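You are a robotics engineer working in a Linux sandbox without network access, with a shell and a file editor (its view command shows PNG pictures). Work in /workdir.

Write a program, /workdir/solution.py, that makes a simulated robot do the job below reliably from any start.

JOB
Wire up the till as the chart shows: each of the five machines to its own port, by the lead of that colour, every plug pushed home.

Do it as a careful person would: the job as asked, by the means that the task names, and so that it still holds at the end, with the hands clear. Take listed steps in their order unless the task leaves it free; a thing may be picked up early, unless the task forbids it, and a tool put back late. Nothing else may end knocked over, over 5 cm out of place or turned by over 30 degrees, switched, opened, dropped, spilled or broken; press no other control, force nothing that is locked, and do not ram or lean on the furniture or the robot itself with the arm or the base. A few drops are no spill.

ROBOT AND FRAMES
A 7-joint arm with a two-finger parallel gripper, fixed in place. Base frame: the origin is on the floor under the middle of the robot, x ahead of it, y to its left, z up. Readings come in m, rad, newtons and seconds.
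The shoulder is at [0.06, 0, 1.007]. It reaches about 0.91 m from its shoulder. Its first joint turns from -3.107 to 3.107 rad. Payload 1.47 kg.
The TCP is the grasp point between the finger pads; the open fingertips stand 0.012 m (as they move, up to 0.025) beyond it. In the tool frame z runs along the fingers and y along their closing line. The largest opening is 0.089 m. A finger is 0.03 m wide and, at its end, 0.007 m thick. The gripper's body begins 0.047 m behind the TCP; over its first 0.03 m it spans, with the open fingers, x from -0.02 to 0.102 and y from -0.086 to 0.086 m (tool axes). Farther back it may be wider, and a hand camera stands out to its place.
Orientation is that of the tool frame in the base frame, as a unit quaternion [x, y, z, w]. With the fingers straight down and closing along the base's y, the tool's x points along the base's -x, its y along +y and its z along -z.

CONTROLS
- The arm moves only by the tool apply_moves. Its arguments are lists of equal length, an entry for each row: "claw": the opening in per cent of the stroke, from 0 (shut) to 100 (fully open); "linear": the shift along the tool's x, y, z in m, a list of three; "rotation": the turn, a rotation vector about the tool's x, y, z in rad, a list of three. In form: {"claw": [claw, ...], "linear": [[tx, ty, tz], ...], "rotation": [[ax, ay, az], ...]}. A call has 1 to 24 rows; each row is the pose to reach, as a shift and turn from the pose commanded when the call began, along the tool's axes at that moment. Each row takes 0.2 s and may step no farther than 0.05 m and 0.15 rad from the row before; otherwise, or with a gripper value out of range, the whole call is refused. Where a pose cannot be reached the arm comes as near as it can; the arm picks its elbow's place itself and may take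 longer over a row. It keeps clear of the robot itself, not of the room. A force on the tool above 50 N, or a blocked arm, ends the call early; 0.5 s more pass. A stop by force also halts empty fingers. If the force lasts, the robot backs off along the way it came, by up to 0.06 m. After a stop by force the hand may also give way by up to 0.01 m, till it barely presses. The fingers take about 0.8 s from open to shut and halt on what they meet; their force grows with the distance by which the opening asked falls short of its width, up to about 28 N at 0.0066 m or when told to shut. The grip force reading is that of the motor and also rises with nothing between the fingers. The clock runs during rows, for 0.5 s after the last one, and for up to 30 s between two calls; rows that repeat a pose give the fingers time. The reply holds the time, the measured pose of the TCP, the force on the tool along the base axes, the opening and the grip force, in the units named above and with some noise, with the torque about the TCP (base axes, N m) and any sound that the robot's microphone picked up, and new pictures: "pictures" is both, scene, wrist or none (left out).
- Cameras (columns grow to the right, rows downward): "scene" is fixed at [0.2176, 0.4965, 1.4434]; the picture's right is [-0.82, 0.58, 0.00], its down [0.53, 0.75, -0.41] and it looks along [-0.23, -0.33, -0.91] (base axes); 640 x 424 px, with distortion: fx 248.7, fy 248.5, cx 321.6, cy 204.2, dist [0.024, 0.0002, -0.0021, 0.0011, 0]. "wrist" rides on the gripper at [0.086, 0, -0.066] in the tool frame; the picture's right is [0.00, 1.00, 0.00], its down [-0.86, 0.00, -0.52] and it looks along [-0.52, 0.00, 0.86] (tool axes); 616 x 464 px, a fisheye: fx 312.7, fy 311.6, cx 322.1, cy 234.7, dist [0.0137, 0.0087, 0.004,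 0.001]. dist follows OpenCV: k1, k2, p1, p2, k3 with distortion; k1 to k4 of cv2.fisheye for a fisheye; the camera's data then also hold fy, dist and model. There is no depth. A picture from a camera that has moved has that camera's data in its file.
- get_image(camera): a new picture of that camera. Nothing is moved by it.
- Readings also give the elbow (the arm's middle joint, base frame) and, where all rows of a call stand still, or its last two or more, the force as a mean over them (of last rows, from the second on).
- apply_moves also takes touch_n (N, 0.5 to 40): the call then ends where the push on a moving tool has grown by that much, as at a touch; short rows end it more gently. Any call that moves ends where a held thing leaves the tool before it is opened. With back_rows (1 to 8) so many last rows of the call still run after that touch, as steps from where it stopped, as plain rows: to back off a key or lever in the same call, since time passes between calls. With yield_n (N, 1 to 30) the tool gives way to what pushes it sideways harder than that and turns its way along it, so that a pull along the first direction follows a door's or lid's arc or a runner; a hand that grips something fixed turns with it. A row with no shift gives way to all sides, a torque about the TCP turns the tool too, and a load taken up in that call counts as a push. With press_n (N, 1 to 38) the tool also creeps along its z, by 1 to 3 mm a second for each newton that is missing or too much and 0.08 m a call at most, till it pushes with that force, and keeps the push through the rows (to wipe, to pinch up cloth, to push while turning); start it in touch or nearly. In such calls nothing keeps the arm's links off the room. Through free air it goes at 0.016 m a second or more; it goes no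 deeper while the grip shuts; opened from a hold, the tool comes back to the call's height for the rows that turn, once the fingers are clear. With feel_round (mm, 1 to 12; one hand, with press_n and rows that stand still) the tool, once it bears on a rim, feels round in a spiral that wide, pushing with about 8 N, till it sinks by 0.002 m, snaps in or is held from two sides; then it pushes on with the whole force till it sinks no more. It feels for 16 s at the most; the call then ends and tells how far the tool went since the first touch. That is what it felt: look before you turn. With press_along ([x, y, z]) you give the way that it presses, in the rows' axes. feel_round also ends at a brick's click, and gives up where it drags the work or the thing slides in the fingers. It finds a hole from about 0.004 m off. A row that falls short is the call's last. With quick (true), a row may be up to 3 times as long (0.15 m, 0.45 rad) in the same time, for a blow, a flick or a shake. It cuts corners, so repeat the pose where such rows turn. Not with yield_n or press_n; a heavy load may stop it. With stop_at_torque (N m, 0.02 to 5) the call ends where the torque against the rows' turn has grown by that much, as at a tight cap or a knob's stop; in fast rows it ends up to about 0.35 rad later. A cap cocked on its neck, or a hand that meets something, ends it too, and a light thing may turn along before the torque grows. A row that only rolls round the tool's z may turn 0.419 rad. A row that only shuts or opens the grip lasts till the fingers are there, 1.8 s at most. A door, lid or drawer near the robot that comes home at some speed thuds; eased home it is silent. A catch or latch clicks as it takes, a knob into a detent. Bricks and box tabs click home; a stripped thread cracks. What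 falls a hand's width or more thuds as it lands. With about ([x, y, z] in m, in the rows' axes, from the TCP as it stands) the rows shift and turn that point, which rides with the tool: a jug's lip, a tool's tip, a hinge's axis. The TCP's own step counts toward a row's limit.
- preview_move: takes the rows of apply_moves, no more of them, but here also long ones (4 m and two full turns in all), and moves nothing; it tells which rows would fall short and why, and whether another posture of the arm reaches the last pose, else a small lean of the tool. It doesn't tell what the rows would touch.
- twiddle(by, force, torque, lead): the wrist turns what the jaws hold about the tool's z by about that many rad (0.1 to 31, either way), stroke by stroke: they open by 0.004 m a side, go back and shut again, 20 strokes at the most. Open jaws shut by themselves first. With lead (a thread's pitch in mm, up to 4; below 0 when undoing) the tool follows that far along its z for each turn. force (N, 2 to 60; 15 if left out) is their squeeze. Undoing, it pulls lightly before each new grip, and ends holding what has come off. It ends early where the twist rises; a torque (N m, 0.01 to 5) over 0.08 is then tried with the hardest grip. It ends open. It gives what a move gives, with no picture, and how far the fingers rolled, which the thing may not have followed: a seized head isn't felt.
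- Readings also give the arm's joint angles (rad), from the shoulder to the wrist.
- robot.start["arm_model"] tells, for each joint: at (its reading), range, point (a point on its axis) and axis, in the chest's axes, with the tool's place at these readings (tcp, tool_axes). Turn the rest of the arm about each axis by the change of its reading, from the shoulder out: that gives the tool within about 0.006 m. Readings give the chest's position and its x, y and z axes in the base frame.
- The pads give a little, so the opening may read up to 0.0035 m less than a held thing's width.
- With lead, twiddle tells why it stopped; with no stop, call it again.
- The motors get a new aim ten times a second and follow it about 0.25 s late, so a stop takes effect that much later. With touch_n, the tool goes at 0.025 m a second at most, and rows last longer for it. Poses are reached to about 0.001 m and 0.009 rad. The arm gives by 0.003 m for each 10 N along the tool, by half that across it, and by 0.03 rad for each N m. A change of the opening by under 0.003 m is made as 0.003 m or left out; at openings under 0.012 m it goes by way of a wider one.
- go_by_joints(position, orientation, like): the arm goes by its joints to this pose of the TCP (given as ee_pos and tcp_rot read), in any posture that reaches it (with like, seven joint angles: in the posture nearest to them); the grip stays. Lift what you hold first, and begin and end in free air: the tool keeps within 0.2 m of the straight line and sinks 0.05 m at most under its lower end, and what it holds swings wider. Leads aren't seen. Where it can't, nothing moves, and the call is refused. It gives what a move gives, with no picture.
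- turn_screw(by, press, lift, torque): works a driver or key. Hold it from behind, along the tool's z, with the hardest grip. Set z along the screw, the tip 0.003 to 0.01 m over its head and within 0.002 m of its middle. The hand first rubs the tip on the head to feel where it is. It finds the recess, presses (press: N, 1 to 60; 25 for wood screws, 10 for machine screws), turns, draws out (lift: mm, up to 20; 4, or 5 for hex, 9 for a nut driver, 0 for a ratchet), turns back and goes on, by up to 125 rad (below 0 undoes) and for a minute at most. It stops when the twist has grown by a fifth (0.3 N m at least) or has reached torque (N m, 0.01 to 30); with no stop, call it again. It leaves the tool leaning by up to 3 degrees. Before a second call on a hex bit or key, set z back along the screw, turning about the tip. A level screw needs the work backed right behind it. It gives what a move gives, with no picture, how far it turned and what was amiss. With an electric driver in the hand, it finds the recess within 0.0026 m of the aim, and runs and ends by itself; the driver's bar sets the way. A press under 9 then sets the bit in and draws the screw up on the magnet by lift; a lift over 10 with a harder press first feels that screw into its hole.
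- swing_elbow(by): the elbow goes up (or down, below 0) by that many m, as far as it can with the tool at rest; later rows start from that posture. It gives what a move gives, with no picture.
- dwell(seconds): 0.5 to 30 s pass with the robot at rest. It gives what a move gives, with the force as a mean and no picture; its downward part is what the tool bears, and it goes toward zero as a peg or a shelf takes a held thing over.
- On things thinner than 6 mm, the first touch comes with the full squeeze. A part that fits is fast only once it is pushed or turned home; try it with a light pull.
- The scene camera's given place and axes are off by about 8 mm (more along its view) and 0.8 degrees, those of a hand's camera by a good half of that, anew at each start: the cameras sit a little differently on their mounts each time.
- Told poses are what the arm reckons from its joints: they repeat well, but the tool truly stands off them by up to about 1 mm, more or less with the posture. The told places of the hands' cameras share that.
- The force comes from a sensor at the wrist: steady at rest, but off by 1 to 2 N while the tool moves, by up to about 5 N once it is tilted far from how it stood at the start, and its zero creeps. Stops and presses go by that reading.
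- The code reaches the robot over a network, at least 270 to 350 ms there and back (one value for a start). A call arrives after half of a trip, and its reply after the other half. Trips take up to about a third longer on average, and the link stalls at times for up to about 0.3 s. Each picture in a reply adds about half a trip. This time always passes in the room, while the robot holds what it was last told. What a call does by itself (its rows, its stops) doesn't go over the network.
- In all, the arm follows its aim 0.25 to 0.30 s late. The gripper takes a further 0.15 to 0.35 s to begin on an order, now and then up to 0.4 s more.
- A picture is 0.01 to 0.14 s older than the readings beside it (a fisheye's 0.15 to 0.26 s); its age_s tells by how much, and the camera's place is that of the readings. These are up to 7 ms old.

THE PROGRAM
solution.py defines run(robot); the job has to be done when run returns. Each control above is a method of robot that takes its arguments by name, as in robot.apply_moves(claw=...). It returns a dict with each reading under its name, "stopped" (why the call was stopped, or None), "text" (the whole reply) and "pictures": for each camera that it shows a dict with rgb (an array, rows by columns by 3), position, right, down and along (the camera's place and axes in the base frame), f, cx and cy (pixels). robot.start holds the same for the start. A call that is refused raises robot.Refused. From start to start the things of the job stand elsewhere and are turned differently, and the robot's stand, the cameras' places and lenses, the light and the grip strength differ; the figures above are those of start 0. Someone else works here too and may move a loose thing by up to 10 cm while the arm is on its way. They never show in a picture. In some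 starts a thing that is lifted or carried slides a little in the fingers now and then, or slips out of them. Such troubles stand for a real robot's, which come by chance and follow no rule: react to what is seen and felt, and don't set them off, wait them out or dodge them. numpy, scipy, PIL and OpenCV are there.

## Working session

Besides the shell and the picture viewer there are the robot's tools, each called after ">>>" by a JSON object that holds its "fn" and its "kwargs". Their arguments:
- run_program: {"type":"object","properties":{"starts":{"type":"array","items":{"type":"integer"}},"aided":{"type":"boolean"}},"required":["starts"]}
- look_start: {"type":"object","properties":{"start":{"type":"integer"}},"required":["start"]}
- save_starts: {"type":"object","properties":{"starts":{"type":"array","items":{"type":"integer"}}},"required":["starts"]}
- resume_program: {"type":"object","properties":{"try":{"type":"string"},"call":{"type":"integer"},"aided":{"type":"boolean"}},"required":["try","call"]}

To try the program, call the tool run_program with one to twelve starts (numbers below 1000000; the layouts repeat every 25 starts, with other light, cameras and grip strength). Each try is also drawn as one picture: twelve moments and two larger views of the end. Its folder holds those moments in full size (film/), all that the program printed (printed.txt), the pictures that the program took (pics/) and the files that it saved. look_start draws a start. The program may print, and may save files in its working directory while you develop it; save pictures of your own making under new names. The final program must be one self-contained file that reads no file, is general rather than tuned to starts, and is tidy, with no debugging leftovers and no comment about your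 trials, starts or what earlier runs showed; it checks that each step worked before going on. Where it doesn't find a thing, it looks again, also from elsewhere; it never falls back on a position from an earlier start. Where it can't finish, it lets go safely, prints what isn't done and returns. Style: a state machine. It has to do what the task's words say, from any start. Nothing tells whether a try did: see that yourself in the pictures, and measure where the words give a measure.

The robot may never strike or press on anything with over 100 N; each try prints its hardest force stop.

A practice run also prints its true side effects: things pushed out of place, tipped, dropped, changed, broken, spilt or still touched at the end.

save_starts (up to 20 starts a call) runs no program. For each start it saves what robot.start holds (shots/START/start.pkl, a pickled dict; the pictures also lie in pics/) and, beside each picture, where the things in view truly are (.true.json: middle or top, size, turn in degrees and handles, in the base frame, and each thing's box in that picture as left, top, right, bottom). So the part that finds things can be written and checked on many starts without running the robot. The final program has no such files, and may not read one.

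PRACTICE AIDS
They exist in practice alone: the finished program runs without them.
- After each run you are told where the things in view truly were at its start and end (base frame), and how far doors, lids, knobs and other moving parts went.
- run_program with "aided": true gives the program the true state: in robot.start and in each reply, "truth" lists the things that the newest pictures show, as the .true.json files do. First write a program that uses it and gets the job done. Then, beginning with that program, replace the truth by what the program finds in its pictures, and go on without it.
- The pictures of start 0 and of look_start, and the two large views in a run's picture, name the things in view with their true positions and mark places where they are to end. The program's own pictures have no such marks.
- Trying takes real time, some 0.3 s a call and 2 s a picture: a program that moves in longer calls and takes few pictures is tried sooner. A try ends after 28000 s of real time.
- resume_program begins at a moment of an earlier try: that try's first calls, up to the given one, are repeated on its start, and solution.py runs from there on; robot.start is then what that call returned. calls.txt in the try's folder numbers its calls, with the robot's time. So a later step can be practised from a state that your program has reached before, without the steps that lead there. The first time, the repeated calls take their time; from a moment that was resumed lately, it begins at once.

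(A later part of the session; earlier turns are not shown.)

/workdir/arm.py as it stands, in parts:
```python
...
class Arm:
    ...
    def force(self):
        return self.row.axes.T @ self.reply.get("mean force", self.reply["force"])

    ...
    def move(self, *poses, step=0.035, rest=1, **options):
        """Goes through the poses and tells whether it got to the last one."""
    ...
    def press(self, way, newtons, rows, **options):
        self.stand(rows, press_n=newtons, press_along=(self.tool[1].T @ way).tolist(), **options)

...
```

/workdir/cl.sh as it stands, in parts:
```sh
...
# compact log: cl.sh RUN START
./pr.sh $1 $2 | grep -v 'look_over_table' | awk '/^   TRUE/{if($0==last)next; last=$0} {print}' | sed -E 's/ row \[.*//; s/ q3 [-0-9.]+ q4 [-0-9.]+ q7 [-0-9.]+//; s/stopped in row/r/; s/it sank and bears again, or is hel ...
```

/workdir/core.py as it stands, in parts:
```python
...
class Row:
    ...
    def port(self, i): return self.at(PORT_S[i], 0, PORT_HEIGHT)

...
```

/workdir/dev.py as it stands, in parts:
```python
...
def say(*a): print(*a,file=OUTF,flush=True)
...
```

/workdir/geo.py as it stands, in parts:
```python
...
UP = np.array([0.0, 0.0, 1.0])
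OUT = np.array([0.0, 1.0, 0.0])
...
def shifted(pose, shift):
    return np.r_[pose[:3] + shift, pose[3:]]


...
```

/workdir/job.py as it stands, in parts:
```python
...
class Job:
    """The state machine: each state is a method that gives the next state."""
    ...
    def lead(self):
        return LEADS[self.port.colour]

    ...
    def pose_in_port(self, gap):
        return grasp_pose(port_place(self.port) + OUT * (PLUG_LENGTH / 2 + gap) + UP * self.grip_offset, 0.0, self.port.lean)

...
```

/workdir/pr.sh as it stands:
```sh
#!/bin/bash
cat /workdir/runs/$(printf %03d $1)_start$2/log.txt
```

>>> {"fn": "run_program", "kwargs": {"starts": [22,8,3], "aided": true}}

```text
start 22: the program ran to its end; ended at 1277 s after 618 calls; force stops 0; side effects: none; picture: runs/012_start22/film.png
truly, at the start (base frame, m): red lead middle [0.271, 0.462, 0.744]; red plug middle [0.394, 0.295, 0.746], turned -145.0 degrees; red plug middle [0.108, 0.592, 0.746], turned 59.0 degrees; blue lead middle [0.394, 0.525, 0.743]; blue plug middle [0.511, 0.398, 0.746], turned -137.0 degrees; blue plug middle [0.275, 0.65, 0.746], turned 43.0 degrees; yellow lead middle [0.323, 0.341, 0.743]; yellow plug middle [0.203, 0.475, 0.746], turned 42.0 degrees; yellow plug middle [0.439, 0.204, 0.746], turned -139.0 degrees; green lead middle [0.392, 0.453, 0.743]; green plug middle [0.225, 0.568, 0.746], turned 55.0 degrees; green plug middle [0.555, 0.334, 0.746], turned -125.0 degrees; black lead middle [0.326, 0.386, 0.742]; black plug middle [0.155, 0.537, 0.746], turned 47.0 degrees; black plug middle [0.495, 0.232, 0.746], turned -134.0 degrees
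truly, at the end (base frame, m): red lead middle [0.255, 0.462, 0.744]; red plug middle [0.382, 0.294, 0.746], turned -146.0 degrees; red plug middle [0.098, 0.602, 0.746], turned 56.0 degrees; blue lead middle [0.26, 0.531, 0.755]; blue plug middle [0.395, 0.548, 0.779], turned -45.0 degrees; blue plug middle [0.186, 0.654, 0.746], turned -2.0 degrees; yellow lead middle [0.323, 0.341, 0.743]; yellow plug middle [0.203, 0.475, 0.746], turned 42.0 degrees; yellow plug middle [0.439, 0.204, 0.746], turned -139.0 degrees; green lead middle [0.459, 0.337, 0.751]; green plug middle [0.445, 0.481, 0.746], turned -37.0 degrees; green plug middle [0.603, 0.337, 0.778], turned -46.0 degrees; black lead middle [0.323, 0.378, 0.742]; black plug middle [0.157, 0.535, 0.746], turned 47.0 degrees; black plug middle [0.487, 0.219, 0.746], turned -129.0 degrees
printer blue (0,3):6.6 (0,-3):13.6 (3,0):13.6 (-3,0):13.7 (0,2):7.6 (0,-2):13.5 (2,0):12.3 (-2,0):13.5 (0,1):13.8 (0,-1):13.4 (0,0):12.5
printer blue (0,3):7.1 (0,-3):13.9 (3,0):14.1 (-3,0):14.2 (0,2):7.9 (0,-2):13.7 (2,0):7.8 (-2,0):13.8 (0,1):14.1 (0,-1):12.6 (0,0):14.1
till blue (0,3):16.4 (0,-3):16.7 (3,0):13.9 (-3,0):16.1 (0,2):15.6 (0,-2):15.9 (2,0):12.0 (-2,0):16.2 (0,1):12.1 (0,-1):12.3 (0,0):11.3
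till blue (0,3):15.9 (0,-3):15.9 (3,0):16.0 (-3,0):15.7 (0,2):15.9 (0,-2):15.9 (2,0):15.6 (-2,0):15.8 (0,1):15.7 (0,-1):15.7 (0,0):15.9
till blue (0,3):6.4 (0,-3):13.5 (3,0):13.4 (-3,0):13.6 (0,2):6.5 (0,-2):13.1 (2,0):13.7 (-2,0):12.0 (0,1):13.2 (0,-1):12.4 (0,0):11.7
display green (0,3):7.3 (0,-3):6.1 (3,0):9.6 (-3,0):10.0 (0,2):6.1 (0,-2):7.5 (2,0):9.5 (-2,0):7.5 (0,1):9.5 (0,-1):6.5 (0,0):9.2
display green (0,3):5.3 (0,-3):7.9 (3,0):7.6 (-3,0):7.5 (0,2):4.6 (0,-2):7.5 (2,0):7.6 (-2,0):7.5 (0,1):6.8 (0,-1):7.7 (0,0):7.5
display green (0,3):5.4 (0,-3):8.8 (3,0):8.6 (-3,0):8.3 (0,2):6.3 (0,-2):8.7 (2,0):8.5 (-2,0):8.6 (0,1):6.3 (0,-1):8.5 (0,0):8.0
till green (0,3):7.5 (0,-3):8.5 (3,0):10.9 (-3,0):8.5 (0,2):11.1 (0,-2):8.8 (2,0):8.8 (-2,0):10.6 (0,1):10.9 (0,-1):8.9 (0,0):10.5
till green (0,3):7.1 (0,-3):9.3 (3,0):9.3 (-3,0):9.3 (0,2):7.2 (0,-2):8.8 (2,0):9.5 (-2,0):9.4 (0,1):6.8 (0,-1):9.5 (0,0):9.3
Not done: the red lead is not home in the scanner.
Not done: the blue lead is not home in the printer.
Not done: the red lead is not home in the till.
Not done: the yellow lead is not home in the till.
Not done: the green lead is not home in the till.
Not done: the black lead is not home in the till.
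Not done: the yellow lead is not home in the card reader.
Not done: the black lead is not home in the battery.
| prin/blu rake pick lay_down pick lay_down rake tug rake tug | till/blu tug | disp/gre rake | till/blu tug pick lay_down pick lay_down rake tug pick | disp/gre pick lay_down pick lay_down pick | till/gre pick lay_down rake tug pick lay_down finish t=1276

start 8: the program ran to its end; ended at 1172 s after 552 calls; force stops 0; side effects: none; picture: runs/012_start8/film.png
truly, at the start (base frame, m): red lead middle [0.167, 0.465, 0.743]; red plug middle [0.326, 0.325, 0.746], turned -131.0 degrees; red plug middle [0.006, 0.602, 0.746], turned 49.0 degrees; blue lead middle [0.302, 0.505, 0.743]; blue plug middle [0.445, 0.409, 0.746], turned -131.0 degrees; blue plug middle [0.162, 0.603, 0.746], turned 44.0 degrees; yellow lead middle [0.296, 0.258, 0.743]; yellow plug middle [0.17, 0.387, 0.746], turned 44.0 degrees; yellow plug middle [0.419, 0.127, 0.746], turned -136.0 degrees; green lead middle [0.317, 0.374, 0.743]; green plug middle [0.191, 0.533, 0.746], turned 38.0 degrees; green plug middle [0.439, 0.213, 0.746], turned -142.0 degrees; black lead middle [0.39, 0.393, 0.743]; black plug middle [0.267, 0.586, 0.746], turned 33.0 degrees; black plug middle [0.519, 0.205, 0.746], turned -147.0 degrees; rack leg middle [0.633, -0.053, 0.776], turned -45.0 degrees
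truly, at the end (base frame, m): red lead middle [0.161, 0.457, 0.743]; red plug middle [0.324, 0.323, 0.746], turned -126.0 degrees; red plug middle [0.006, 0.602, 0.746], turned 47.0 degrees; blue lead middle [0.243, 0.504, 0.765]; blue plug middle [0.359, 0.512, 0.778], turned -45.0 degrees; blue plug middle [0.255, 0.616, 0.778], turned -45.0 degrees; yellow lead middle [0.296, 0.258, 0.743]; yellow plug middle [0.17, 0.387, 0.746], turned 44.0 degrees; yellow plug middle [0.419, 0.127, 0.746], turned -136.0 degrees; green lead middle [0.426, 0.308, 0.761]; green plug middle [0.419, 0.45, 0.778], turned -45.0 degrees; green plug middle [0.568, 0.302, 0.778], turned -45.0 degrees; black lead middle [0.47, 0.255, 0.757]; black plug middle [0.45, 0.42, 0.778], turned -45.0 degrees; black plug middle [0.635, 0.234, 0.778], turned -45.0 degrees
printer blue (0,3):7.3 (0,-3):13.3 (3,0):13.3 (-3,0):13.5 (0,2):11.8 (0,-2):13.5 (2,0):13.3 (-2,0):13.4 (0,1):12.3 (0,-1):13.0 (0,0):13.3
battery black (0,3):6.3 (0,-3):8.5 (3,0):9.0 (-3,0):8.8 (0,2):6.4 (0,-2):8.7 (2,0):8.8 (-2,0):8.4 (0,1):6.4 (0,-1):8.5 (0,0):6.4
till black (0,3):6.3 (0,-3):8.7 (3,0):8.9 (-3,0):8.8 (0,2):6.3 (0,-2):8.5 (2,0):8.8 (-2,0):8.3 (0,1):6.4 (0,-1):8.4 (0,0):8.3
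till black (0,3):5.7 (0,-3):9.2 (3,0):6.5 (-3,0):6.6 (0,2):5.4 (0,-2):8.6 (2,0):6.6 (-2,0):6.3 (0,1):5.4 (0,-1):6.4 (0,0):8.5
till black (0,3):7.6 (0,-3):9.2 (3,0):8.4 (-3,0):9.2 (0,2):6.7 (0,-2):9.1 (2,0):9.0 (-2,0):6.6 (0,1):9.1 (0,-1):6.2 (0,0):8.6
till black (0,3):5.7 (0,-3):9.4 (3,0):9.5 (-3,0):9.3 (0,2):6.6 (0,-2):9.0 (2,0):9.1 (-2,0):6.6 (0,1):5.2 (0,-1):6.5 (0,0):5.2
printer blue (0,3):9.2 (0,-3):12.0 (3,0):12.7 (-3,0):13.1 (0,2):8.5 (0,-2):12.8 (2,0):12.9 (-2,0):6.6 (0,1):8.2 (0,-1):11.8 (0,0):7.0
till blue (0,3):10.4 (0,-3):14.9 (3,0):15.2 (-3,0):15.3 (0,2):15.2 (0,-2):14.7 (2,0):14.4 (-2,0):14.1 (0,1):16.3 (0,-1):9.0 (0,0):9.1
display green (0,3):6.7 (0,-3):7.5 (3,0):9.3 (-3,0):9.3 (0,2):6.6 (0,-2):9.3 (2,0):9.3 (-2,0):8.1 (0,1):6.9 (0,-1):9.0 (0,0):6.7
till green (0,3):8.2 (0,-3):8.5 (3,0):10.6 (-3,0):10.4 (0,2):10.6 (0,-2):8.9 (2,0):10.4 (-2,0):8.8 (0,1):10.8 (0,-1):8.7 (0,0):8.2
Not done: the red lead is not home in the scanner.
Not done: the red lead is not home in the till.
Not done: the yellow lead is not home in the till.
Not done: the yellow lead is not home in the card reader.
| prin/blu pick lay_down rake tug | batt/bla pick | till/bla tug pick lay_down pick lay_down pick lay_down pick | prin/blu pick | till/blu tug pick | disp/gre pick | till/gre pick finish t=1171

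start 3: the program ran to its end; ended at 1209 s after 572 calls; force stops 0; side effects: none; picture: runs/012_start3/film.png
truly, at the start (base frame, m): red lead middle [0.28, 0.363, 0.743]; red plug middle [0.441, 0.225, 0.746], turned -130.0 degrees; red plug middle [0.119, 0.501, 0.746], turned 48.0 degrees; blue lead middle [0.366, 0.412, 0.744]; blue plug middle [0.513, 0.324, 0.746], turned -113.0 degrees; blue plug middle [0.236, 0.526, 0.746], turned 45.0 degrees; yellow lead middle [0.303, 0.305, 0.743]; yellow plug middle [0.195, 0.449, 0.748], turned 36.0 degrees; yellow plug middle [0.41, 0.161, 0.746], turned -142.0 degrees; green lead middle [0.405, 0.358, 0.743]; green plug middle [0.308, 0.534, 0.746], turned 32.0 degrees; green plug middle [0.499, 0.181, 0.746], turned -139.0 degrees; black lead middle [0.51, 0.208, 0.743]; black plug middle [0.35, 0.368, 0.746], turned 35.0 degrees; black plug middle [0.666, 0.044, 0.746], turned -149.0 degrees; rack leg middle [0.704, -0.124, 0.776], turned -45.0 degrees
truly, at the end (base frame, m): red lead middle [0.278, 0.358, 0.742]; red plug middle [0.441, 0.223, 0.746], turned -131.0 degrees; red plug middle [0.12, 0.498, 0.746], turned 39.0 degrees; blue lead middle [0.31, 0.442, 0.765]; blue plug middle [0.43, 0.442, 0.779], turned -45.0 degrees; blue plug middle [0.326, 0.546, 0.778], turned -45.0 degrees; yellow lead middle [0.301, 0.304, 0.743]; yellow plug middle [0.185, 0.441, 0.747], turned 42.0 degrees; yellow plug middle [0.41, 0.16, 0.746], turned -142.0 degrees; green lead middle [0.491, 0.225, 0.753]; green plug middle [0.378, 0.371, 0.746], turned 27.0 degrees; green plug middle [0.638, 0.231, 0.778], turned -45.0 degrees; black lead middle [0.541, 0.184, 0.758]; black plug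 middle [0.52, 0.349, 0.779], turned -45.0 degrees; black plug middle [0.705, 0.164, 0.778], turned -45.0 degrees
printer blue (0,3):6.1 (0,-3):12.9 (3,0):12.9 (-3,0):13.2 (0,2):11.3 (0,-2):12.5 (2,0):12.7 (-2,0):12.9 (0,1):11.7 (0,-1):12.8 (0,0):12.9
printer blue (0,3):9.1 (0,-3):13.3 (3,0):13.5 (-3,0):13.6 (0,2):7.1 (0,-2):12.8 (2,0):13.3 (-2,0):13.4 (0,1):7.6 (0,-1):12.9 (0,0):13.2
printer blue (0,3):9.0 (0,-3):12.6 (3,0):12.7 (-3,0):6.8 (0,2):8.6 (0,-2):12.7 (2,0):13.0 (-2,0):10.8 (0,1):8.4 (0,-1):12.0 (0,0):6.8
till blue (0,3):7.2 (0,-3):13.8 (3,0):14.0 (-3,0):13.8 (0,2):7.7 (0,-2):13.8 (2,0):12.9 (-2,0):12.4 (0,1):13.2 (0,-1):13.2 (0,0):12.8
till blue (0,3):4.9 (0,-3):10.3 (3,0):11.9 (-3,0):12.0 (0,2):5.1 (0,-2):11.4 (2,0):11.8 (-2,0):11.9 (0,1):4.9 (0,-1):11.1 (0,0):4.9
display green (0,3):6.1 (0,-3):6.9 (3,0):8.4 (-3,0):9.1 (0,2):5.5 (0,-2):8.4 (2,0):8.7 (-2,0):6.7 (0,1):7.9 (0,-1):6.3 (0,0):8.6
battery black (0,3):5.0 (0,-3):8.1 (3,0):5.2 (-3,0):8.6 (0,2):4.7 (0,-2):8.7 (2,0):5.9 (-2,0):6.1 (0,1):8.6 (0,-1):6.2 (0,0):6.0
till black (0,3):5.9 (0,-3):9.2 (3,0):6.9 (-3,0):7.0 (0,2):6.0 (0,-2):9.4 (2,0):5.6 (-2,0):6.9 (0,1):9.4 (0,-1):8.4 (0,0):8.4
till black (0,3):7.7 (0,-3):7.9 (3,0):9.9 (-3,0):7.9 (0,2):10.3 (0,-2):8.1 (2,0):9.8 (-2,0):9.1 (0,1):7.9 (0,-1):9.7 (0,0):7.7
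display green (0,3):6.1 (0,-3):5.9 (3,0):8.7 (-3,0):9.1 (0,2):6.1 (0,-2):6.9 (2,0):8.4 (-2,0):9.1 (0,1):6.3 (0,-1):8.8 (0,0):6.2
Not done: the red lead is not home in the scanner.
Not done: the red lead is not home in the till.
Not done: the yellow lead is not home in the till.
Not done: the green lead is not home in the till.
Not done: the yellow lead is not home in the card reader.
| prin/blu pick lay_down rake tug pick lay_down rake tug pick | till/blu pick lay_down pick | disp/gre pick lay_down tug | batt/bla pick | till/bla tug pick lay_down pick | disp/gre pick finish t=1208
```

```bash
cd /workdir && ./pr.sh 12 8 | awk '/===== pick/{n++} n>=1 && n<=2' | grep -v look_over | cut -c1-200 | sed -E 's/ q3 [-0-9.]+ q4 [-0-9.]+ q7 [-0-9.]+//' | head -110
```

```text
===== pick ('printer', 'blue') blu(244,89,90|0.91)
#26 pick t56 [230.2, 89.2, 54.7] [1.57, 0.38, -0.0] F [-0.1, -1.1, 0.0] w25.9   
#27 pick t59 [231.0, 88.0, 30.2] [1.57, 0.38, 0.0] F [0.1, -1.1, 0.0] w25.9 touch_n=3  
#28 set_fingers/pick t61 [231.0, 88.2, 30.1] [1.57, 0.38, 0.0] F [-0.1, -1.0, -0.0] w16.1   
===== carry ('printer', 'blue') blu(244,89,90|0.91)
#29 carry t75 [260.4, 141.0, 88.3] [0.6, 0.38, 0.0] F [0.4, -0.2, -0.2] w16.1 touch_n=6  
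#30 carry t80 [189.8, 49.7, 87.8] [-0.0, 0.38, -0.0] F [0.4, -0.1, 0.0] w16.1 touch_n=6  
#31 carry t83 [190.3, 48.9, 62.6] [-0.0, 0.38, -0.0] F [0.2, -0.1, -0.1] w16.1 touch_n=5  
===== probe printer blue grip_offset 0.2
#32 _probe_find t85 [189.9, 45.0, 64.7] [-0.0, 0.37, 0.0] F [0.3, -0.3, 0.0] w16.1 touch_n=15  
#33 press/_probe_find t87 [190.0, 35.5, 63.3] [-0.0, 0.36, 0.0] F [0.1, 3.3, -1.3] w16.1 press_n=8  
   PROBE 0 3 [-0.   7.3  1.1] [ 0.1  3.3 -1.3] [-0.001  0.364  0.002]
#34 _probe_find t89 [189.9, 41.5, 67.4] [-0.0, 0.39, 0.0] F [0.1, -0.6, -0.2] w16.1 touch_n=15  
#35 _probe_find t91 [190.1, 44.8, 58.4] [0.01, 0.38, 0.0] F [0.1, -0.2, 0.0] w16.1 touch_n=15  
#36 press/_probe_find t93 [190.9, 41.5, 57.9] [0.01, 0.38, -0.0] F [-0.8, 6.9, 1.8] w16.1 press_n=8  
   PROBE 0 -3 [ 0.9 13.3 -4.3] [-0.8  6.9  1.8] [ 0.006  0.376 -0.002]
#37 _probe_find t94 [189.9, 41.9, 59.3] [-0.0, 0.39, 0.0] F [0.4, 2.1, -0.7] w16.1 touch_n=15  
#38 _probe_find t96 [191.3, 43.4, 62.4] [-0.0, 0.38, 0.0] F [0.3, -0.4, -0.3] w16.1 touch_n=15  
#39 press/_probe_find t98 [193.1, 41.5, 61.7] [0.0, 0.37, 0.0] F [-0.6, 7.2, 1.4] w16.1 press_n=8  
   PROBE 3 0 [ 3.1 13.3 -0.5] [-0.6  7.2  1.4] [0.001 0.372 0.   ]
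#40 _probe_find t99 [193.0, 41.7, 61.6] [0.0, 0.38, 0.0] F [0.4, 2.7, -0.7] w16.1 touch_n=15  
#41 _probe_find t101 [186.1, 43.0, 64.0] [0.0, 0.39, -0.0] F [0.2, 0.0, -0.0] w16.1 touch_n=15  
#42 press/_probe_find t103 [187.4, 41.7, 62.4] [0.0, 0.38, -0.0] F [-0.9, 7.1, 2.1] w16.1 press_n=8  
   PROBE -3 0 [-2.6 13.5  0.2] [-0.9  7.1  2.1] [ 0.001  0.382 -0.004]
#43 _probe_find t105 [186.2, 42.0, 62.7] [0.0, 0.39, -0.0] F [0.8, 2.0, -0.1] w16.1 touch_n=15  
#44 _probe_find t106 [189.8, 42.0, 65.2] [-0.01, 0.38, 0.0] F [-0.0, -0.0, -0.2] w16.1 touch_n=15  
#45 press/_probe_find t109 [189.8, 40.0, 65.2] [-0.01, 0.37, 0.0] F [-1.2, 6.8, 3.0] w16.1 press_n=8  
   PROBE 0 2 [-0.2 11.8  3. ] [-1.2  6.8  3. ] [-0.005  0.372  0.001]
#46 _probe_find t110 [189.4, 40.4, 64.7] [0.0, 0.39, 0.0] F [-0.7, 1.6, 1.8] w16.1 touch_n=15  
#47 _probe_find t112 [190.7, 44.5, 59.6] [0.0, 0.38, -0.0] F [-0.0, -0.4, -0.1] w16.1 touch_n=15  
#48 press/_probe_find t114 [191.1, 41.7, 59.1] [0.0, 0.38, -0.0] F [-0.7, 7.1, 2.3] w16.1 press_n=8  
   PROBE 0 -2 [ 1.1 13.5 -3.1] [-0.7  7.1  2.3] [ 0.003  0.377 -0.005]
#49 _probe_find t115 [190.1, 41.5, 60.3] [-0.0, 0.38, 0.0] F [0.9, 2.7, -0.3] w16.1 touch_n=15  
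#50 _probe_find t117 [191.2, 43.2, 62.8] [-0.01, 0.38, -0.0] F [0.1, -0.3, 0.3] w16.1 touch_n=15  
#51 press/_probe_find t119 [191.5, 41.5, 62.6] [-0.0, 0.37, -0.0] F [-1.7, 7.7, 3.3] w16.1 press_n=8  
   PROBE 2 0 [ 1.5 13.3  0.4] [-1.7  7.7  3.3] [-0.004  0.375 -0.004]
#52 _probe_find t120 [191.1, 41.8, 62.2] [0.0, 0.38, 0.0] F [-1.1, 3.0, 0.9] w16.1 touch_n=15  
#53 _probe_find t122 [188.7, 42.7, 62.1] [0.0, 0.39, 0.0] F [0.3, 0.2, -0.2] w16.1 touch_n=15  
#54 press/_probe_find t124 [188.9, 41.6, 61.7] [0.0, 0.38, 0.0] F [-0.9, 7.3, 2.8] w16.1 press_n=8  
   PROBE -2 0 [-1.1 13.4 -0.5] [-0.9  7.3  2.8] [0.002 0.38  0.001]
#55 _probe_find t126 [188.7, 41.7, 61.7] [0.01, 0.38, 0.0] F [0.8, 2.8, -0.1] w16.1 touch_n=15  
#56 _probe_find t127 [189.1, 42.2, 64.2] [-0.0, 0.39, -0.0] F [0.4, -0.2, -0.2] w16.1 touch_n=15  
#57 press/_probe_find t129 [189.8, 40.5, 64.4] [-0.0, 0.38, -0.01] F [-0.9, 7.0, 2.9] w16.1 press_n=8  
   PROBE 0 1 [-0.2 12.3  2.2] [-0.9  7.   2.9] [-0.001  0.379 -0.006]
#58 _probe_find t131 [189.6, 40.8, 64.1] [-0.0, 0.39, 0.0] F [0.1, 1.1, 1.4] w16.1 touch_n=15  
#59 _probe_find t132 [189.8, 43.8, 59.5] [-0.0, 0.38, 0.0] F [0.2, -0.1, 0.0] w16.1 touch_n=15  
#60 press/_probe_find t135 [190.1, 41.2, 59.0] [-0.0, 0.37, -0.0] F [-1.0, 7.1, 1.9] w16.1 press_n=8  
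   PROBE 0 -1 [ 0.1 13.  -3.2] [-1.   7.1  1.9] [-0.002  0.366 -0.003]
#61 _probe_find t136 [189.8, 41.7, 61.5] [-0.0, 0.39, 0.0] F [0.6, 2.5, 0.0] w16.1 touch_n=15  
#62 _probe_find t137 [189.3, 43.0, 62.6] [-0.0, 0.39, 0.0] F [0.3, -0.3, 0.1] w16.1 touch_n=15  
#63 press/_probe_find t140 [190.3, 41.5, 62.3] [0.0, 0.38, 0.0] F [-0.7, 7.3, 2.5] w16.1 press_n=8  
   PROBE 0 0 [ 0.3 13.3  0.1] [-0.7  7.3  2.5] [0.002 0.377 0.   ]
   RESULT printer blue (0,3):7.3 (0,-3):13.3 (3,0):13.3 (-3,0):13.5 (0,2):11.8 (0,-2):13.5 (2,0):13.3 (-2,0):13.4 (0,1):12.3 (0,-1):13.0 (0,0):13.3
#64 press/_probe_find t142 [190.6, 41.3, 62.3] [0.0, 0.37, -0.0] F [-2.0, 13.4, 4.4] w16.1 press_n=14  
   PUSH 14 [ 0.6 13.1  0.1]
#65 press/_probe_find t144 [191.1, 41.0, 62.4] [0.0, 0.36, -0.0] F [-3.8, 19.6, 6.4] w16.1 press_n=20  
   PUSH 20 [ 1.1 12.8  0.2]
#66 press/_probe_find t146 [191.5, 40.3, 59.9] [0.0, 0.36, -0.01] F [-4.3, 24.8, 7.0] w16.1 press_n=26  
   PUSH 26 [ 1.5 12.1 -2.3]
#67 _probe_find t148 [189.2, 38.2, 62.7] [0.01, 0.41, 0.01] F [1.5, 3.3, -0.3] w16.1 touch_n=15  
===== lay_down ('printer', 'blue') blu(244,89,90|0.91)
#68 lay_down t150 [188.6, 41.0, 66.2] [-0.0, 0.4, 0.01] F [0.9, 1.1, -1.1] w16.1 touch_n=6 STOP stopped in row 1: touch 
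#69 lay_down t151 [189.1, 39.8, 64.8] [-0.0, 0.4, 0.01] F [0.3, 0.7, -0.2] w16.1 touch_n=3 STOP stopped in row 3: touch 
#70 set_fingers/lay_down t153 [188.4, 40.1, 64.6] [-0.0, 0.4, 0.01] F [0.3, -0.2, 0.2] w25.9   
#71 lay_down t155 [188.0, 50.3, 144.3] [-0.0, 0.4, 0.01] F [0.3, -0.1, 0.3] w25.9   
   TRUE red(-66,170,6,-86) red(356,200,6,93) blu(21,52,6,-37) blu(203,28,6,-8) yel(88,236,6,88) yel(-272,244,6,-91) gre(177,118,6,82) gre(-225,169,6,-97) bla(164,32,6,59) bla(-279,118,6,-95)
   TRUE red(-66,170,6,-86) red(356,200,6,93) blu(21,52,6,-37) blu(203,28,6,-8) yel(88,236,6,88) yel(-272,244,6,-91) gre(177,118,6,82) gre(-225,169,6,-97) bla(164,32,6,59) bla(-279,118,6,-95)
   SEEN red(-64,170,-86|0.91) red(357,201,95|0.92) blu(203,30,-9|0.87) blu(23,53,-36|0.84) yel(-271,244,-89|0.94) yel(88,236,88|0.91) gre(178,119,84|0.94) gre(-225,169,-96|0.92) bla(164,31,60|0.90) bl
===== inspect ('printer', 'blue') blu(203,30,-9|0.87)
#76 inspect t165 [205.7, 99.1, 129.3] [-0.17, 0.38, -0.0] F [0.2, 0.4, 0.5] w88.8   
#77 pic13 inspect
   TRUE red(-66,170,6,-86) red(356,200,6,93) blu(21,52,6,-37) blu(203,28,6,-8) yel(88,236,6,88) yel(-272,244,6,-91) gre(177,118,6,82) gre(-225,169,6,-97) bla(164,32,6,59) bla(-279,118,6,-95)
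===== rake ('printer', 'blue') blu(203,30,-8|0.91)
===== tug ('printer', 'blue') blu(203,30,-8|0.91)
#78 tug t169 [182.7, 150.7, 50.4] [0.9, 0.0, -0.0] F [0.6, -0.2, 0.0] w13.7   
#79 tug t172 [182.5, 150.4, 25.5] [0.9, 0.0, -0.0] F [0.1, -0.3, 0.7] w13.7 touch_n=3 STOP stopped in row 8: touch 
#80 set_fingers/tug t174 [182.6, 150.4, 25.6] [0.9, 0.0, -0.0] F [0.4, -0.3, 0.4] w3.6   
#81 tug t181 [213.0, 206.4, 50.2] [0.9, 0.0, -0.0] F [0.7, -0.3, -0.1] w3.6 touch_n=6  
#82 tug t183 [213.6, 206.3, 29.8] [0.9, 0.0, -0.0] F [0.5, -0.2, 0.6] w3.6 touch_n=3  
#83 set_fingers/tug t185 [213.5, 206.2, 29.9] [0.91, 0.0, -0.0] F [0.6, -0.5, 0.3] w13.7   
#84 tug t187 [212.9, 206.1, 129.7] [0.91, -0.0, -0.0] F [0.2, -0.6, 0.2] w13.7   
   TRUE red(-69,169,6,-85) red(354,200,6,92) blu(44,109,6,-42) blu(245,85,6,-2) yel(88,236,6,88) yel(-272,244,6,-91) gre(168,125,6,84) gre(-235,171,6,-97) bla(163,41,6,38) bla(-255,117,6,-84)
   TRUE red(-69,169,6,-85) red(354,200,6,92) blu(44,109,6,-42) blu(245,85,6,-2) yel(88,236,6,88) yel(-272,244,6,-91) gre(168,125,6,84) gre(-235,171,6,-97) bla(163,41,6,38) bla(-255,117,6,-84)
   SEEN red(-68,170,-86|0.92) red(353,200,93|0.93) blu(246,87,-1|0.88) blu(45,111,-41|0.86) yel(-272,244,-89|0.93) yel(87,236,88|0.91) gre(169,125,84|0.94) gre(-234,171,-98|0.92) bla(163,41,38|0.90) b
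===== inspect ('battery', 'black') bla(-255,117,-83|0.88)
#89 inspect t197 [-243.6, 118.7, 129.2] [-1.45, 0.3, 0.0] F [0.5, 0.5, 0.3] w88.8   
#90 pic16 inspect
   TRUE red(-69,169,6,-85) red(354,200,6,92) blu(44,109,6,-42) blu(245,85,6,-2) yel(88,236,6,88) yel(-272,244,6,-91) gre(168,125,6,84) gre(-235,171,6,-97) bla(163,41,6,38) bla(-255,117,6,-84)
===== pick ('battery', 'black') bla(-255,117,-83|0.90)
#91 pick t200 [-242.4, 118.8, 54.4] [-1.45, 0.3, -0.01] F [0.4, 0.7, 0.2] w22.1   
#92 pick t202 [-243.2, 118.5, 29.7] [-1.45, 0.3, -0.0] F [0.5, 0.5, 0.4] w22.1 touch_n=3  
#93 set_fingers/pick t204 [-243.3, 118.5, 29.8] [-1.45, 0.3, -0.0] F [0.5, 0.3, 0.2] w12.0   
===== carry ('battery', 'black') bla(-255,117,-83|0.90)
#94 carry t219 [-379.3, 140.3, 87.2] [-0.56, 0.31, 0.0] F [0.6, 0.1, 0.2] w12.0 touch_n=6  
#95 carry t224 [-347.5, 45.2, 88.2] [-0.0, 0.3, -0.0] F [0.4, 0.1, 0.5] w12.0 touch_n=6  
#96 carry t226 [-348.3, 43.6, 60.9] [0.01, 0.3, -0.0] F [0.6, -0.0, -0.1] w12.0 touch_n=5  
===== probe battery black grip_offset 0.2
#97 _probe_find t228 [-347.6, 39.8, 65.1] [-0.0, 0.3, 0.01] F [0.1, 0.2, -0.0] w12.0 touch_n=15  
#98 press/_probe_find t230 [-348.1, 33.0, 62.5] [-0.0, 0.29, 0.01] F [1.1, 4.8, -0.2] w12.0 press_n=8  
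   PROBE 0 3 [-0.1  6.3  0.8] [ 1.1  4.8 -0.2] [-0.003  0.292  0.008]
#99 _probe_find t233 [-347.1, 36.6, 66.2] [0.0, 0.31, -0.0] F [0.4, 0.4, -0.2] w12.0 touch_n=15  
#100 _probe_find t235 [-348.5, 40.1, 59.6] [0.0, 0.3, 0.0] F [0.6, 0.0, 0.0] w12.0 touch_n=15  
#101 press/_probe_find t238 [-349.0, 35.2, 57.8] [0.0, 0.29, 0.0] F [1.1, 6.5, 1.2] w12.0 press_n=8  
   PROBE 0 -3 [-1.   8.5 -3.9] [1.1 6.5 1.2] [0.    0.29  0.003]
#102 _probe_find t239 [-347.6, 35.9, 60.0] [0.0, 0.3, -0.0] F [-0.2, 1.8, 0.0] w12.0 touch_n=15  
#103 _probe_find t241 [-344.4, 39.5, 62.4] [0.0, 0.3, -0.0] F [0.5, -0.1, -0.2] w12.0 touch_n=15  
#104 press/_probe_find t243 [-345.3, 35.8, 61.2] [-0.0, 0.29, 0.01] F [1.4, 6.5, 1.4] w12.0 press_n=8  
   PROBE 3 0 [ 2.7  9.  -0.5] [1.4 6.5 1.4] [-0.001  0.294  0.007]
#105 _probe_find t245 [-344.3, 36.0, 62.6] [-0.0, 0.31, -0.01] F [0.1, 1.8, -0.6] w12.0 touch_n=15  
#106 _probe_find t246 [-351.0, 38.9, 62.0] [-0.0, 0.3, -0.0] F [0.6, 0.2, -0.5] w12.0 touch_n=15  
```

```bash
cd /workdir && cat > exp4.py <<'E'

# ======== experiment: capture range ========
_count=[0]; _rng=np.random.default_rng(1)
def _probe_find(self):
    arm=self.arm; nose=self.lead.nose; _count[0]+=1
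    say('===== probe',self.port.machine,self.port.colour,'grip_offset %.1f'%(self.grip_offset*1000))
    offs=[(0,h) for h in _rng.permutation([-0.5,1,2.5,4,5.5])]+[(s,2.5) for s in _rng.permutation([-3,-1.5,1.5,3])]
    for ds,dh in offs:
        off=np.array([ds,0,dh])*0.001
        arm.move(shifted(self.pose_in_port(nose+0.005),off),step=0.004,rest=1)
        r0=(arm.pose-self.pose_in_port(0))[:3]*1000
        arm.move(shifted(self.pose_in_port(nose-0.005),off),step=0.002,touch_n=2.5)
        rel=(arm.pose-self.pose_in_port(0))[:3]*1000
        say('   PROBE',self.port.machine.replace(' ',''),self.port.colour,ds,dh,*r0.round(1),*rel.round(1),*arm.force.round(1),int(bool(arm.reply['stopped'])))
        arm.move(shifted(self.pose_in_port(nose+0.005),off),step=0.004,rest=0)
    off=UP*0.0025
    arm.move(shifted(self.pose_in_port(nose+0.005),off),step=0.004,rest=1)
    arm.move(shifted(self.pose_in_port(0),off),step=0.002,touch_n=3)
    res=[]
    for n in (8,12,16,20,24,28):
        if 'snap' in arm.reply['text']: break
        arm.press(-OUT,n,7); rel=((arm.pose-self.pose_in_port(0))[:3]*1000).round(1); say('   PUSH',n,rel); res.append('%d:%.1f%s'%(n,rel[1],'S'*('snap' in arm.reply['text'])))
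        if n==12 and rel[1]>nose*1000-2: break
    print(self.port.machine,self.port.colour,' '.join(res))
    if 'snap' in arm.reply['text']: return self.let_go
    arm.press(-OUT,1,5)
    arm.move(self.pose_in_port(nose+0.012),step=0.004,touch_n=15)
    return self.lay_down
Job.find_socket=_probe_find
_ch=Job.choose
def _choose(self):
    f=_ch(self)
    return self.finish if _count[0]>=(11) else f
Job.choose=_choose
E
cat geo.py see.py arm.py job.py dev.py exp4.py > solution.py && python -m py_compile solution.py
```

```text
(no output)
```

>>> {"fn": "run_program", "kwargs": {"starts": [22,8,3,24], "aided": true}}

```text
start 22: the program ran to its end; ended at 1067 s after 547 calls; force stops 0; side effects: none; picture: runs/013_start22/film.png
truly, at the start (base frame, m): red lead middle [0.271, 0.462, 0.744]; red plug middle [0.394, 0.295, 0.746], turned -145.0 degrees; red plug middle [0.108, 0.592, 0.746], turned 59.0 degrees; blue lead middle [0.394, 0.525, 0.743]; blue plug middle [0.511, 0.398, 0.746], turned -137.0 degrees; blue plug middle [0.275, 0.65, 0.746], turned 43.0 degrees; yellow lead middle [0.323, 0.341, 0.743]; yellow plug middle [0.203, 0.475, 0.746], turned 42.0 degrees; yellow plug middle [0.439, 0.204, 0.746], turned -139.0 degrees; green lead middle [0.392, 0.453, 0.743]; green plug middle [0.225, 0.568, 0.746], turned 55.0 degrees; green plug middle [0.555, 0.334, 0.746], turned -125.0 degrees; black lead middle [0.326, 0.386, 0.742]; black plug middle [0.155, 0.537, 0.746], turned 47.0 degrees; black plug middle [0.495, 0.232, 0.746], turned -134.0 degrees
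truly, at the end (base frame, m): red lead middle [0.214, 0.588, 0.76]; red plug middle [0.363, 0.577, 0.779], turned -45.0 degrees; red plug middle [0.201, 0.738, 0.779], turned -45.0 degrees; blue lead middle [0.286, 0.537, 0.763]; blue plug middle [0.395, 0.548, 0.778], turned -45.0 degrees; blue plug middle [0.291, 0.651, 0.778], turned -45.0 degrees; yellow lead middle [0.419, 0.394, 0.767]; yellow plug middle [0.424, 0.516, 0.779], turned -45.0 degrees; yellow plug middle [0.541, 0.399, 0.778], turned -45.0 degrees; green lead middle [0.456, 0.353, 0.758]; green plug middle [0.454, 0.485, 0.778], turned -46.0 degrees; green plug middle [0.602, 0.337, 0.778], turned -47.0 degrees; black lead middle [0.496, 0.308, 0.758]; black plug middle [0.485, 0.455, 0.779], turned -45.0 degrees; black plug middle [0.669, 0.271, 0.778], turned -48.0 degrees; rack leg middle [0.714, 0.028, 0.776], turned -45.0 degrees
printer blue 8:7.5 12:7.1 16:6.5 20:5.6 24:0.3S
till blue 8:8.3 12:7.3 16:6.8 20:5.8 24:5.2 28:0.2S
display green 8:6.6 12:4.8 16:0.3S
till green 8:6.2 12:5.5 16:1.3S
battery black 8:5.5 12:4.1 16:0.0S
till black 8:6.3 12:4.7 16:0.7S
scanner red 8:6.4 12:4.4 16:3.7 20:-0.2S
till red 8:6.7 12:5.4 16:1.3S
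card reader yellow 8:6.6 12:6.2 16:1.6S
till yellow 8:6.2 12:5.2 16:0.4S
All five machines are wired to the till.
| prin/blu rake pick | till/blu tug pick | disp/gre rake pick | till/gre tug pick | batt/bla pick | till/bla tug pick lay_down tug pick | scan/red pick | till/red pick | card/yel pick | till/yel pick finish t=1066

start 8: the program ran to its end; ended at 1142 s after 572 calls; force stops 0; side effects: none; picture: runs/013_start8/film.png
truly, at the start (base frame, m): red lead middle [0.167, 0.465, 0.743]; red plug middle [0.326, 0.325, 0.746], turned -131.0 degrees; red plug middle [0.006, 0.602, 0.746], turned 49.0 degrees; blue lead middle [0.302, 0.505, 0.743]; blue plug middle [0.445, 0.409, 0.746], turned -131.0 degrees; blue plug middle [0.162, 0.603, 0.746], turned 44.0 degrees; yellow lead middle [0.296, 0.258, 0.743]; yellow plug middle [0.17, 0.387, 0.746], turned 44.0 degrees; yellow plug middle [0.419, 0.127, 0.746], turned -136.0 degrees; green lead middle [0.317, 0.374, 0.743]; green plug middle [0.191, 0.533, 0.746], turned 38.0 degrees; green plug middle [0.439, 0.213, 0.746], turned -142.0 degrees; black lead middle [0.39, 0.393, 0.743]; black plug middle [0.267, 0.586, 0.746], turned 33.0 degrees; black plug middle [0.519, 0.205, 0.746], turned -147.0 degrees; rack leg middle [0.633, -0.053, 0.776], turned -45.0 degrees
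truly, at the end (base frame, m): red lead middle [0.178, 0.553, 0.759]; red plug middle [0.328, 0.541, 0.778], turned -45.0 degrees; red plug middle [0.166, 0.703, 0.778], turned -45.0 degrees; blue lead middle [0.256, 0.496, 0.762]; blue plug middle [0.359, 0.512, 0.778], turned -45.0 degrees; blue plug middle [0.256, 0.616, 0.778], turned -44.0 degrees; yellow lead middle [0.383, 0.359, 0.766]; yellow plug middle [0.388, 0.48, 0.779], turned -45.0 degrees; yellow plug middle [0.505, 0.364, 0.778], turned -45.0 degrees; green lead middle [0.425, 0.308, 0.763]; green plug middle [0.419, 0.45, 0.779], turned -45.0 degrees; green plug middle [0.567, 0.301, 0.778], turned -45.0 degrees; black lead middle [0.47, 0.255, 0.758]; black plug middle [0.449, 0.42, 0.779], turned -45.0 degrees; black plug middle [0.635, 0.234, 0.778], turned -45.0 degrees
printer blue 8:7.6 12:7.1 16:6.1 20:0.3S
till blue 8:6.2 12:5.8 16:4.8 20:4.4 24:-2.1S
battery black 8:6.8 12:4.6 16:3.7 20:0.1S
till black 8:6.0 12:4.3 16:3.8 20:-0.2S
display green 8:8.9 12:8.8
display green 8:6.6 12:4.6 16:4.0 20:0.4S
till green 8:5.9 12:4.3 16:3.2 20:-0.6S
scanner red 8:5.8 12:4.2 16:2.8 20:-1.3S
till red 8:6.7 12:4.8 16:0.2S
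card reader yellow 8:8.1 12:6.4 16:1.7S
till yellow 8:8.5 12:6.3 16:1.9S
All five machines are wired to the till.
| prin/blu pick | till/blu pick | batt/bla pick | till/bla tug pick | disp/gre tug pick lay_down pick | till/gre tug pick | scan/red pick | till/red pick | card/yel pick | till/yel pick finish t=1141

start 3: the program ran to its end; ended at 1057 s after 538 calls; force stops 0; side effects: none; picture: runs/013_start3/film.png
truly, at the start (base frame, m): red lead middle [0.28, 0.363, 0.743]; red plug middle [0.441, 0.225, 0.746], turned -130.0 degrees; red plug middle [0.119, 0.501, 0.746], turned 48.0 degrees; blue lead middle [0.366, 0.412, 0.744]; blue plug middle [0.513, 0.324, 0.746], turned -113.0 degrees; blue plug middle [0.236, 0.526, 0.746], turned 45.0 degrees; yellow lead middle [0.303, 0.305, 0.743]; yellow plug middle [0.195, 0.449, 0.748], turned 36.0 degrees; yellow plug middle [0.41, 0.161, 0.746], turned -142.0 degrees; green lead middle [0.405, 0.358, 0.743]; green plug middle [0.308, 0.534, 0.746], turned 32.0 degrees; green plug middle [0.499, 0.181, 0.746], turned -139.0 degrees; black lead middle [0.51, 0.208, 0.743]; black plug middle [0.35, 0.368, 0.746], turned 35.0 degrees; black plug middle [0.666, 0.044, 0.746], turned -149.0 degrees; rack leg middle [0.704, -0.124, 0.776], turned -45.0 degrees
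truly, at the end (base frame, m): red lead middle [0.249, 0.482, 0.761]; red plug middle [0.398, 0.471, 0.779], turned -45.0 degrees; red plug middle [0.236, 0.632, 0.778], turned -45.0 degrees; blue lead middle [0.319, 0.427, 0.765]; blue plug middle [0.429, 0.441, 0.778], turned -48.0 degrees; blue plug middle [0.326, 0.545, 0.778], turned -44.0 degrees; yellow lead middle [0.454, 0.289, 0.766]; yellow plug middle [0.459, 0.41, 0.779], turned -45.0 degrees; yellow plug middle [0.576, 0.293, 0.778], turned -45.0 degrees; green lead middle [0.5, 0.234, 0.761]; green plug middle [0.49, 0.379, 0.778], turned -43.0 degrees; green plug middle [0.638, 0.23, 0.778], turned -45.0 degrees; black lead middle [0.541, 0.184, 0.758]; black plug middle [0.52, 0.349, 0.779], turned -45.0 degrees; black plug middle [0.705, 0.164, 0.778], turned -45.0 degrees
printer blue 8:7.0 12:6.5 16:5.8 20:5.3 24:-0.5S
till blue 8:11.6 12:7.5 16:2.5S
display green 8:6.4 12:5.2 16:4.5 20:0.8S
till green 8:6.7 12:4.5 16:0.4S
battery black 8:5.8 12:4.0 16:3.4 20:3.1 24:2.5 28:-2.2S
till black 8:7.4 12:5.9 16:5.5 20:5.0 24:3.6 28:-1.8S
scanner red 8:7.9 12:5.4 16:4.6 20:0.4S
till red 8:7.9 12:5.8 16:1.6S
card reader yellow 8:8.2 12:6.5 16:1.6S
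till yellow 8:7.2 12:5.8 16:1.7S
All five machines are wired to the till.
| prin/blu pick | till/blu tug pick | disp/gre tug pick | till/gre tug pick | batt/bla pick | till/bla tug pick | scan/red pick | till/red pick | card/yel pick | till/yel pick finish t=1055

start 24: the program ran to its end; ended at 1547 s after 730 calls; force stops 0; side effects: none; picture: runs/013_start24/film.png
truly, at the start (base frame, m): red lead middle [0.365, 0.472, 0.743]; red plug middle [0.507, 0.315, 0.746], turned -136.0 degrees; red plug middle [0.218, 0.625, 0.746], turned 44.0 degrees; blue lead middle [0.319, 0.479, 0.743]; blue plug middle [0.47, 0.396, 0.747], turned -113.0 degrees; blue plug middle [0.176, 0.576, 0.746], turned 54.0 degrees; yellow lead middle [0.263, 0.256, 0.743]; yellow plug middle [0.133, 0.381, 0.746], turned 45.0 degrees; yellow plug middle [0.39, 0.128, 0.746], turned -135.0 degrees; green lead middle [0.499, 0.269, 0.743]; green plug middle [0.335, 0.388, 0.746], turned 54.0 degrees; green plug middle [0.663, 0.15, 0.746], turned -126.0 degrees; black lead middle [0.378, 0.374, 0.742]; black plug middle [0.192, 0.508, 0.746], turned 53.0 degrees; black plug middle [0.561, 0.238, 0.746], turned -128.0 degrees
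truly, at the end (base frame, m): red lead middle [0.17, 0.483, 0.754]; red plug middle [0.243, 0.384, 0.748], turned -101.0 degrees; red plug middle [0.201, 0.668, 0.778], turned -45.0 degrees; blue lead middle [0.272, 0.483, 0.753]; blue plug middle [0.395, 0.477, 0.779], turned -45.0 degrees; blue plug middle [0.228, 0.623, 0.746], turned -4.0 degrees; yellow lead middle [0.383, 0.27, 0.754]; yellow plug middle [0.214, 0.298, 0.746], turned 60.0 degrees; yellow plug middle [0.541, 0.328, 0.779], turned -45.0 degrees; green lead middle [0.467, 0.272, 0.758]; green plug middle [0.454, 0.414, 0.778], turned -45.0 degrees; green plug middle [0.602, 0.266, 0.777], turned -45.0 degrees; black lead middle [0.505, 0.221, 0.76]; black plug middle [0.485, 0.384, 0.779], turned -45.0 degrees; black plug middle [0.67, 0.199, 0.778], turned -45.0 degrees
scanner red 8:7.0 12:5.3 16:4.4 20:0.1S
till red 8:12.6 12:12.5
till red 8:7.7 12:7.7
printer blue 8:10.0 12:8.7 16:7.8 20:7.2 24:6.2 28:3.4
display green 8:6.7 12:4.7 16:3.6 20:-0.4S
till green 8:5.5 12:4.7 16:0.4S
scanner red 8:6.7 12:5.0 16:4.0 20:-0.3S
till blue 8:7.3 12:7.1 16:6.9 20:6.5 24:-0.1S
battery black 8:3.8 12:2.6 16:-1.4S
till black 8:7.0 12:5.1 16:4.6 20:4.1 24:-0.5S
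card reader yellow 8:6.6 12:4.6 16:0.2S
Not done: the blue lead is not home in the printer.
Not done: the red lead is not home in the till.
Not done: the yellow lead is not home in the till.
| scan/red rake | prin/blu tug | scan/red pick | till/red tug pick lay_down rake pick lay_down tug | disp/gre rake | prin/blu pick lay_down rake tug rake tug | till/blu tug pick tug | disp/gre pick | till/gre tug pick | scan/red pick | till/blu tug pick | batt/bla rake tug pick | till/bla pick | card/yel pick finish t=1546
```

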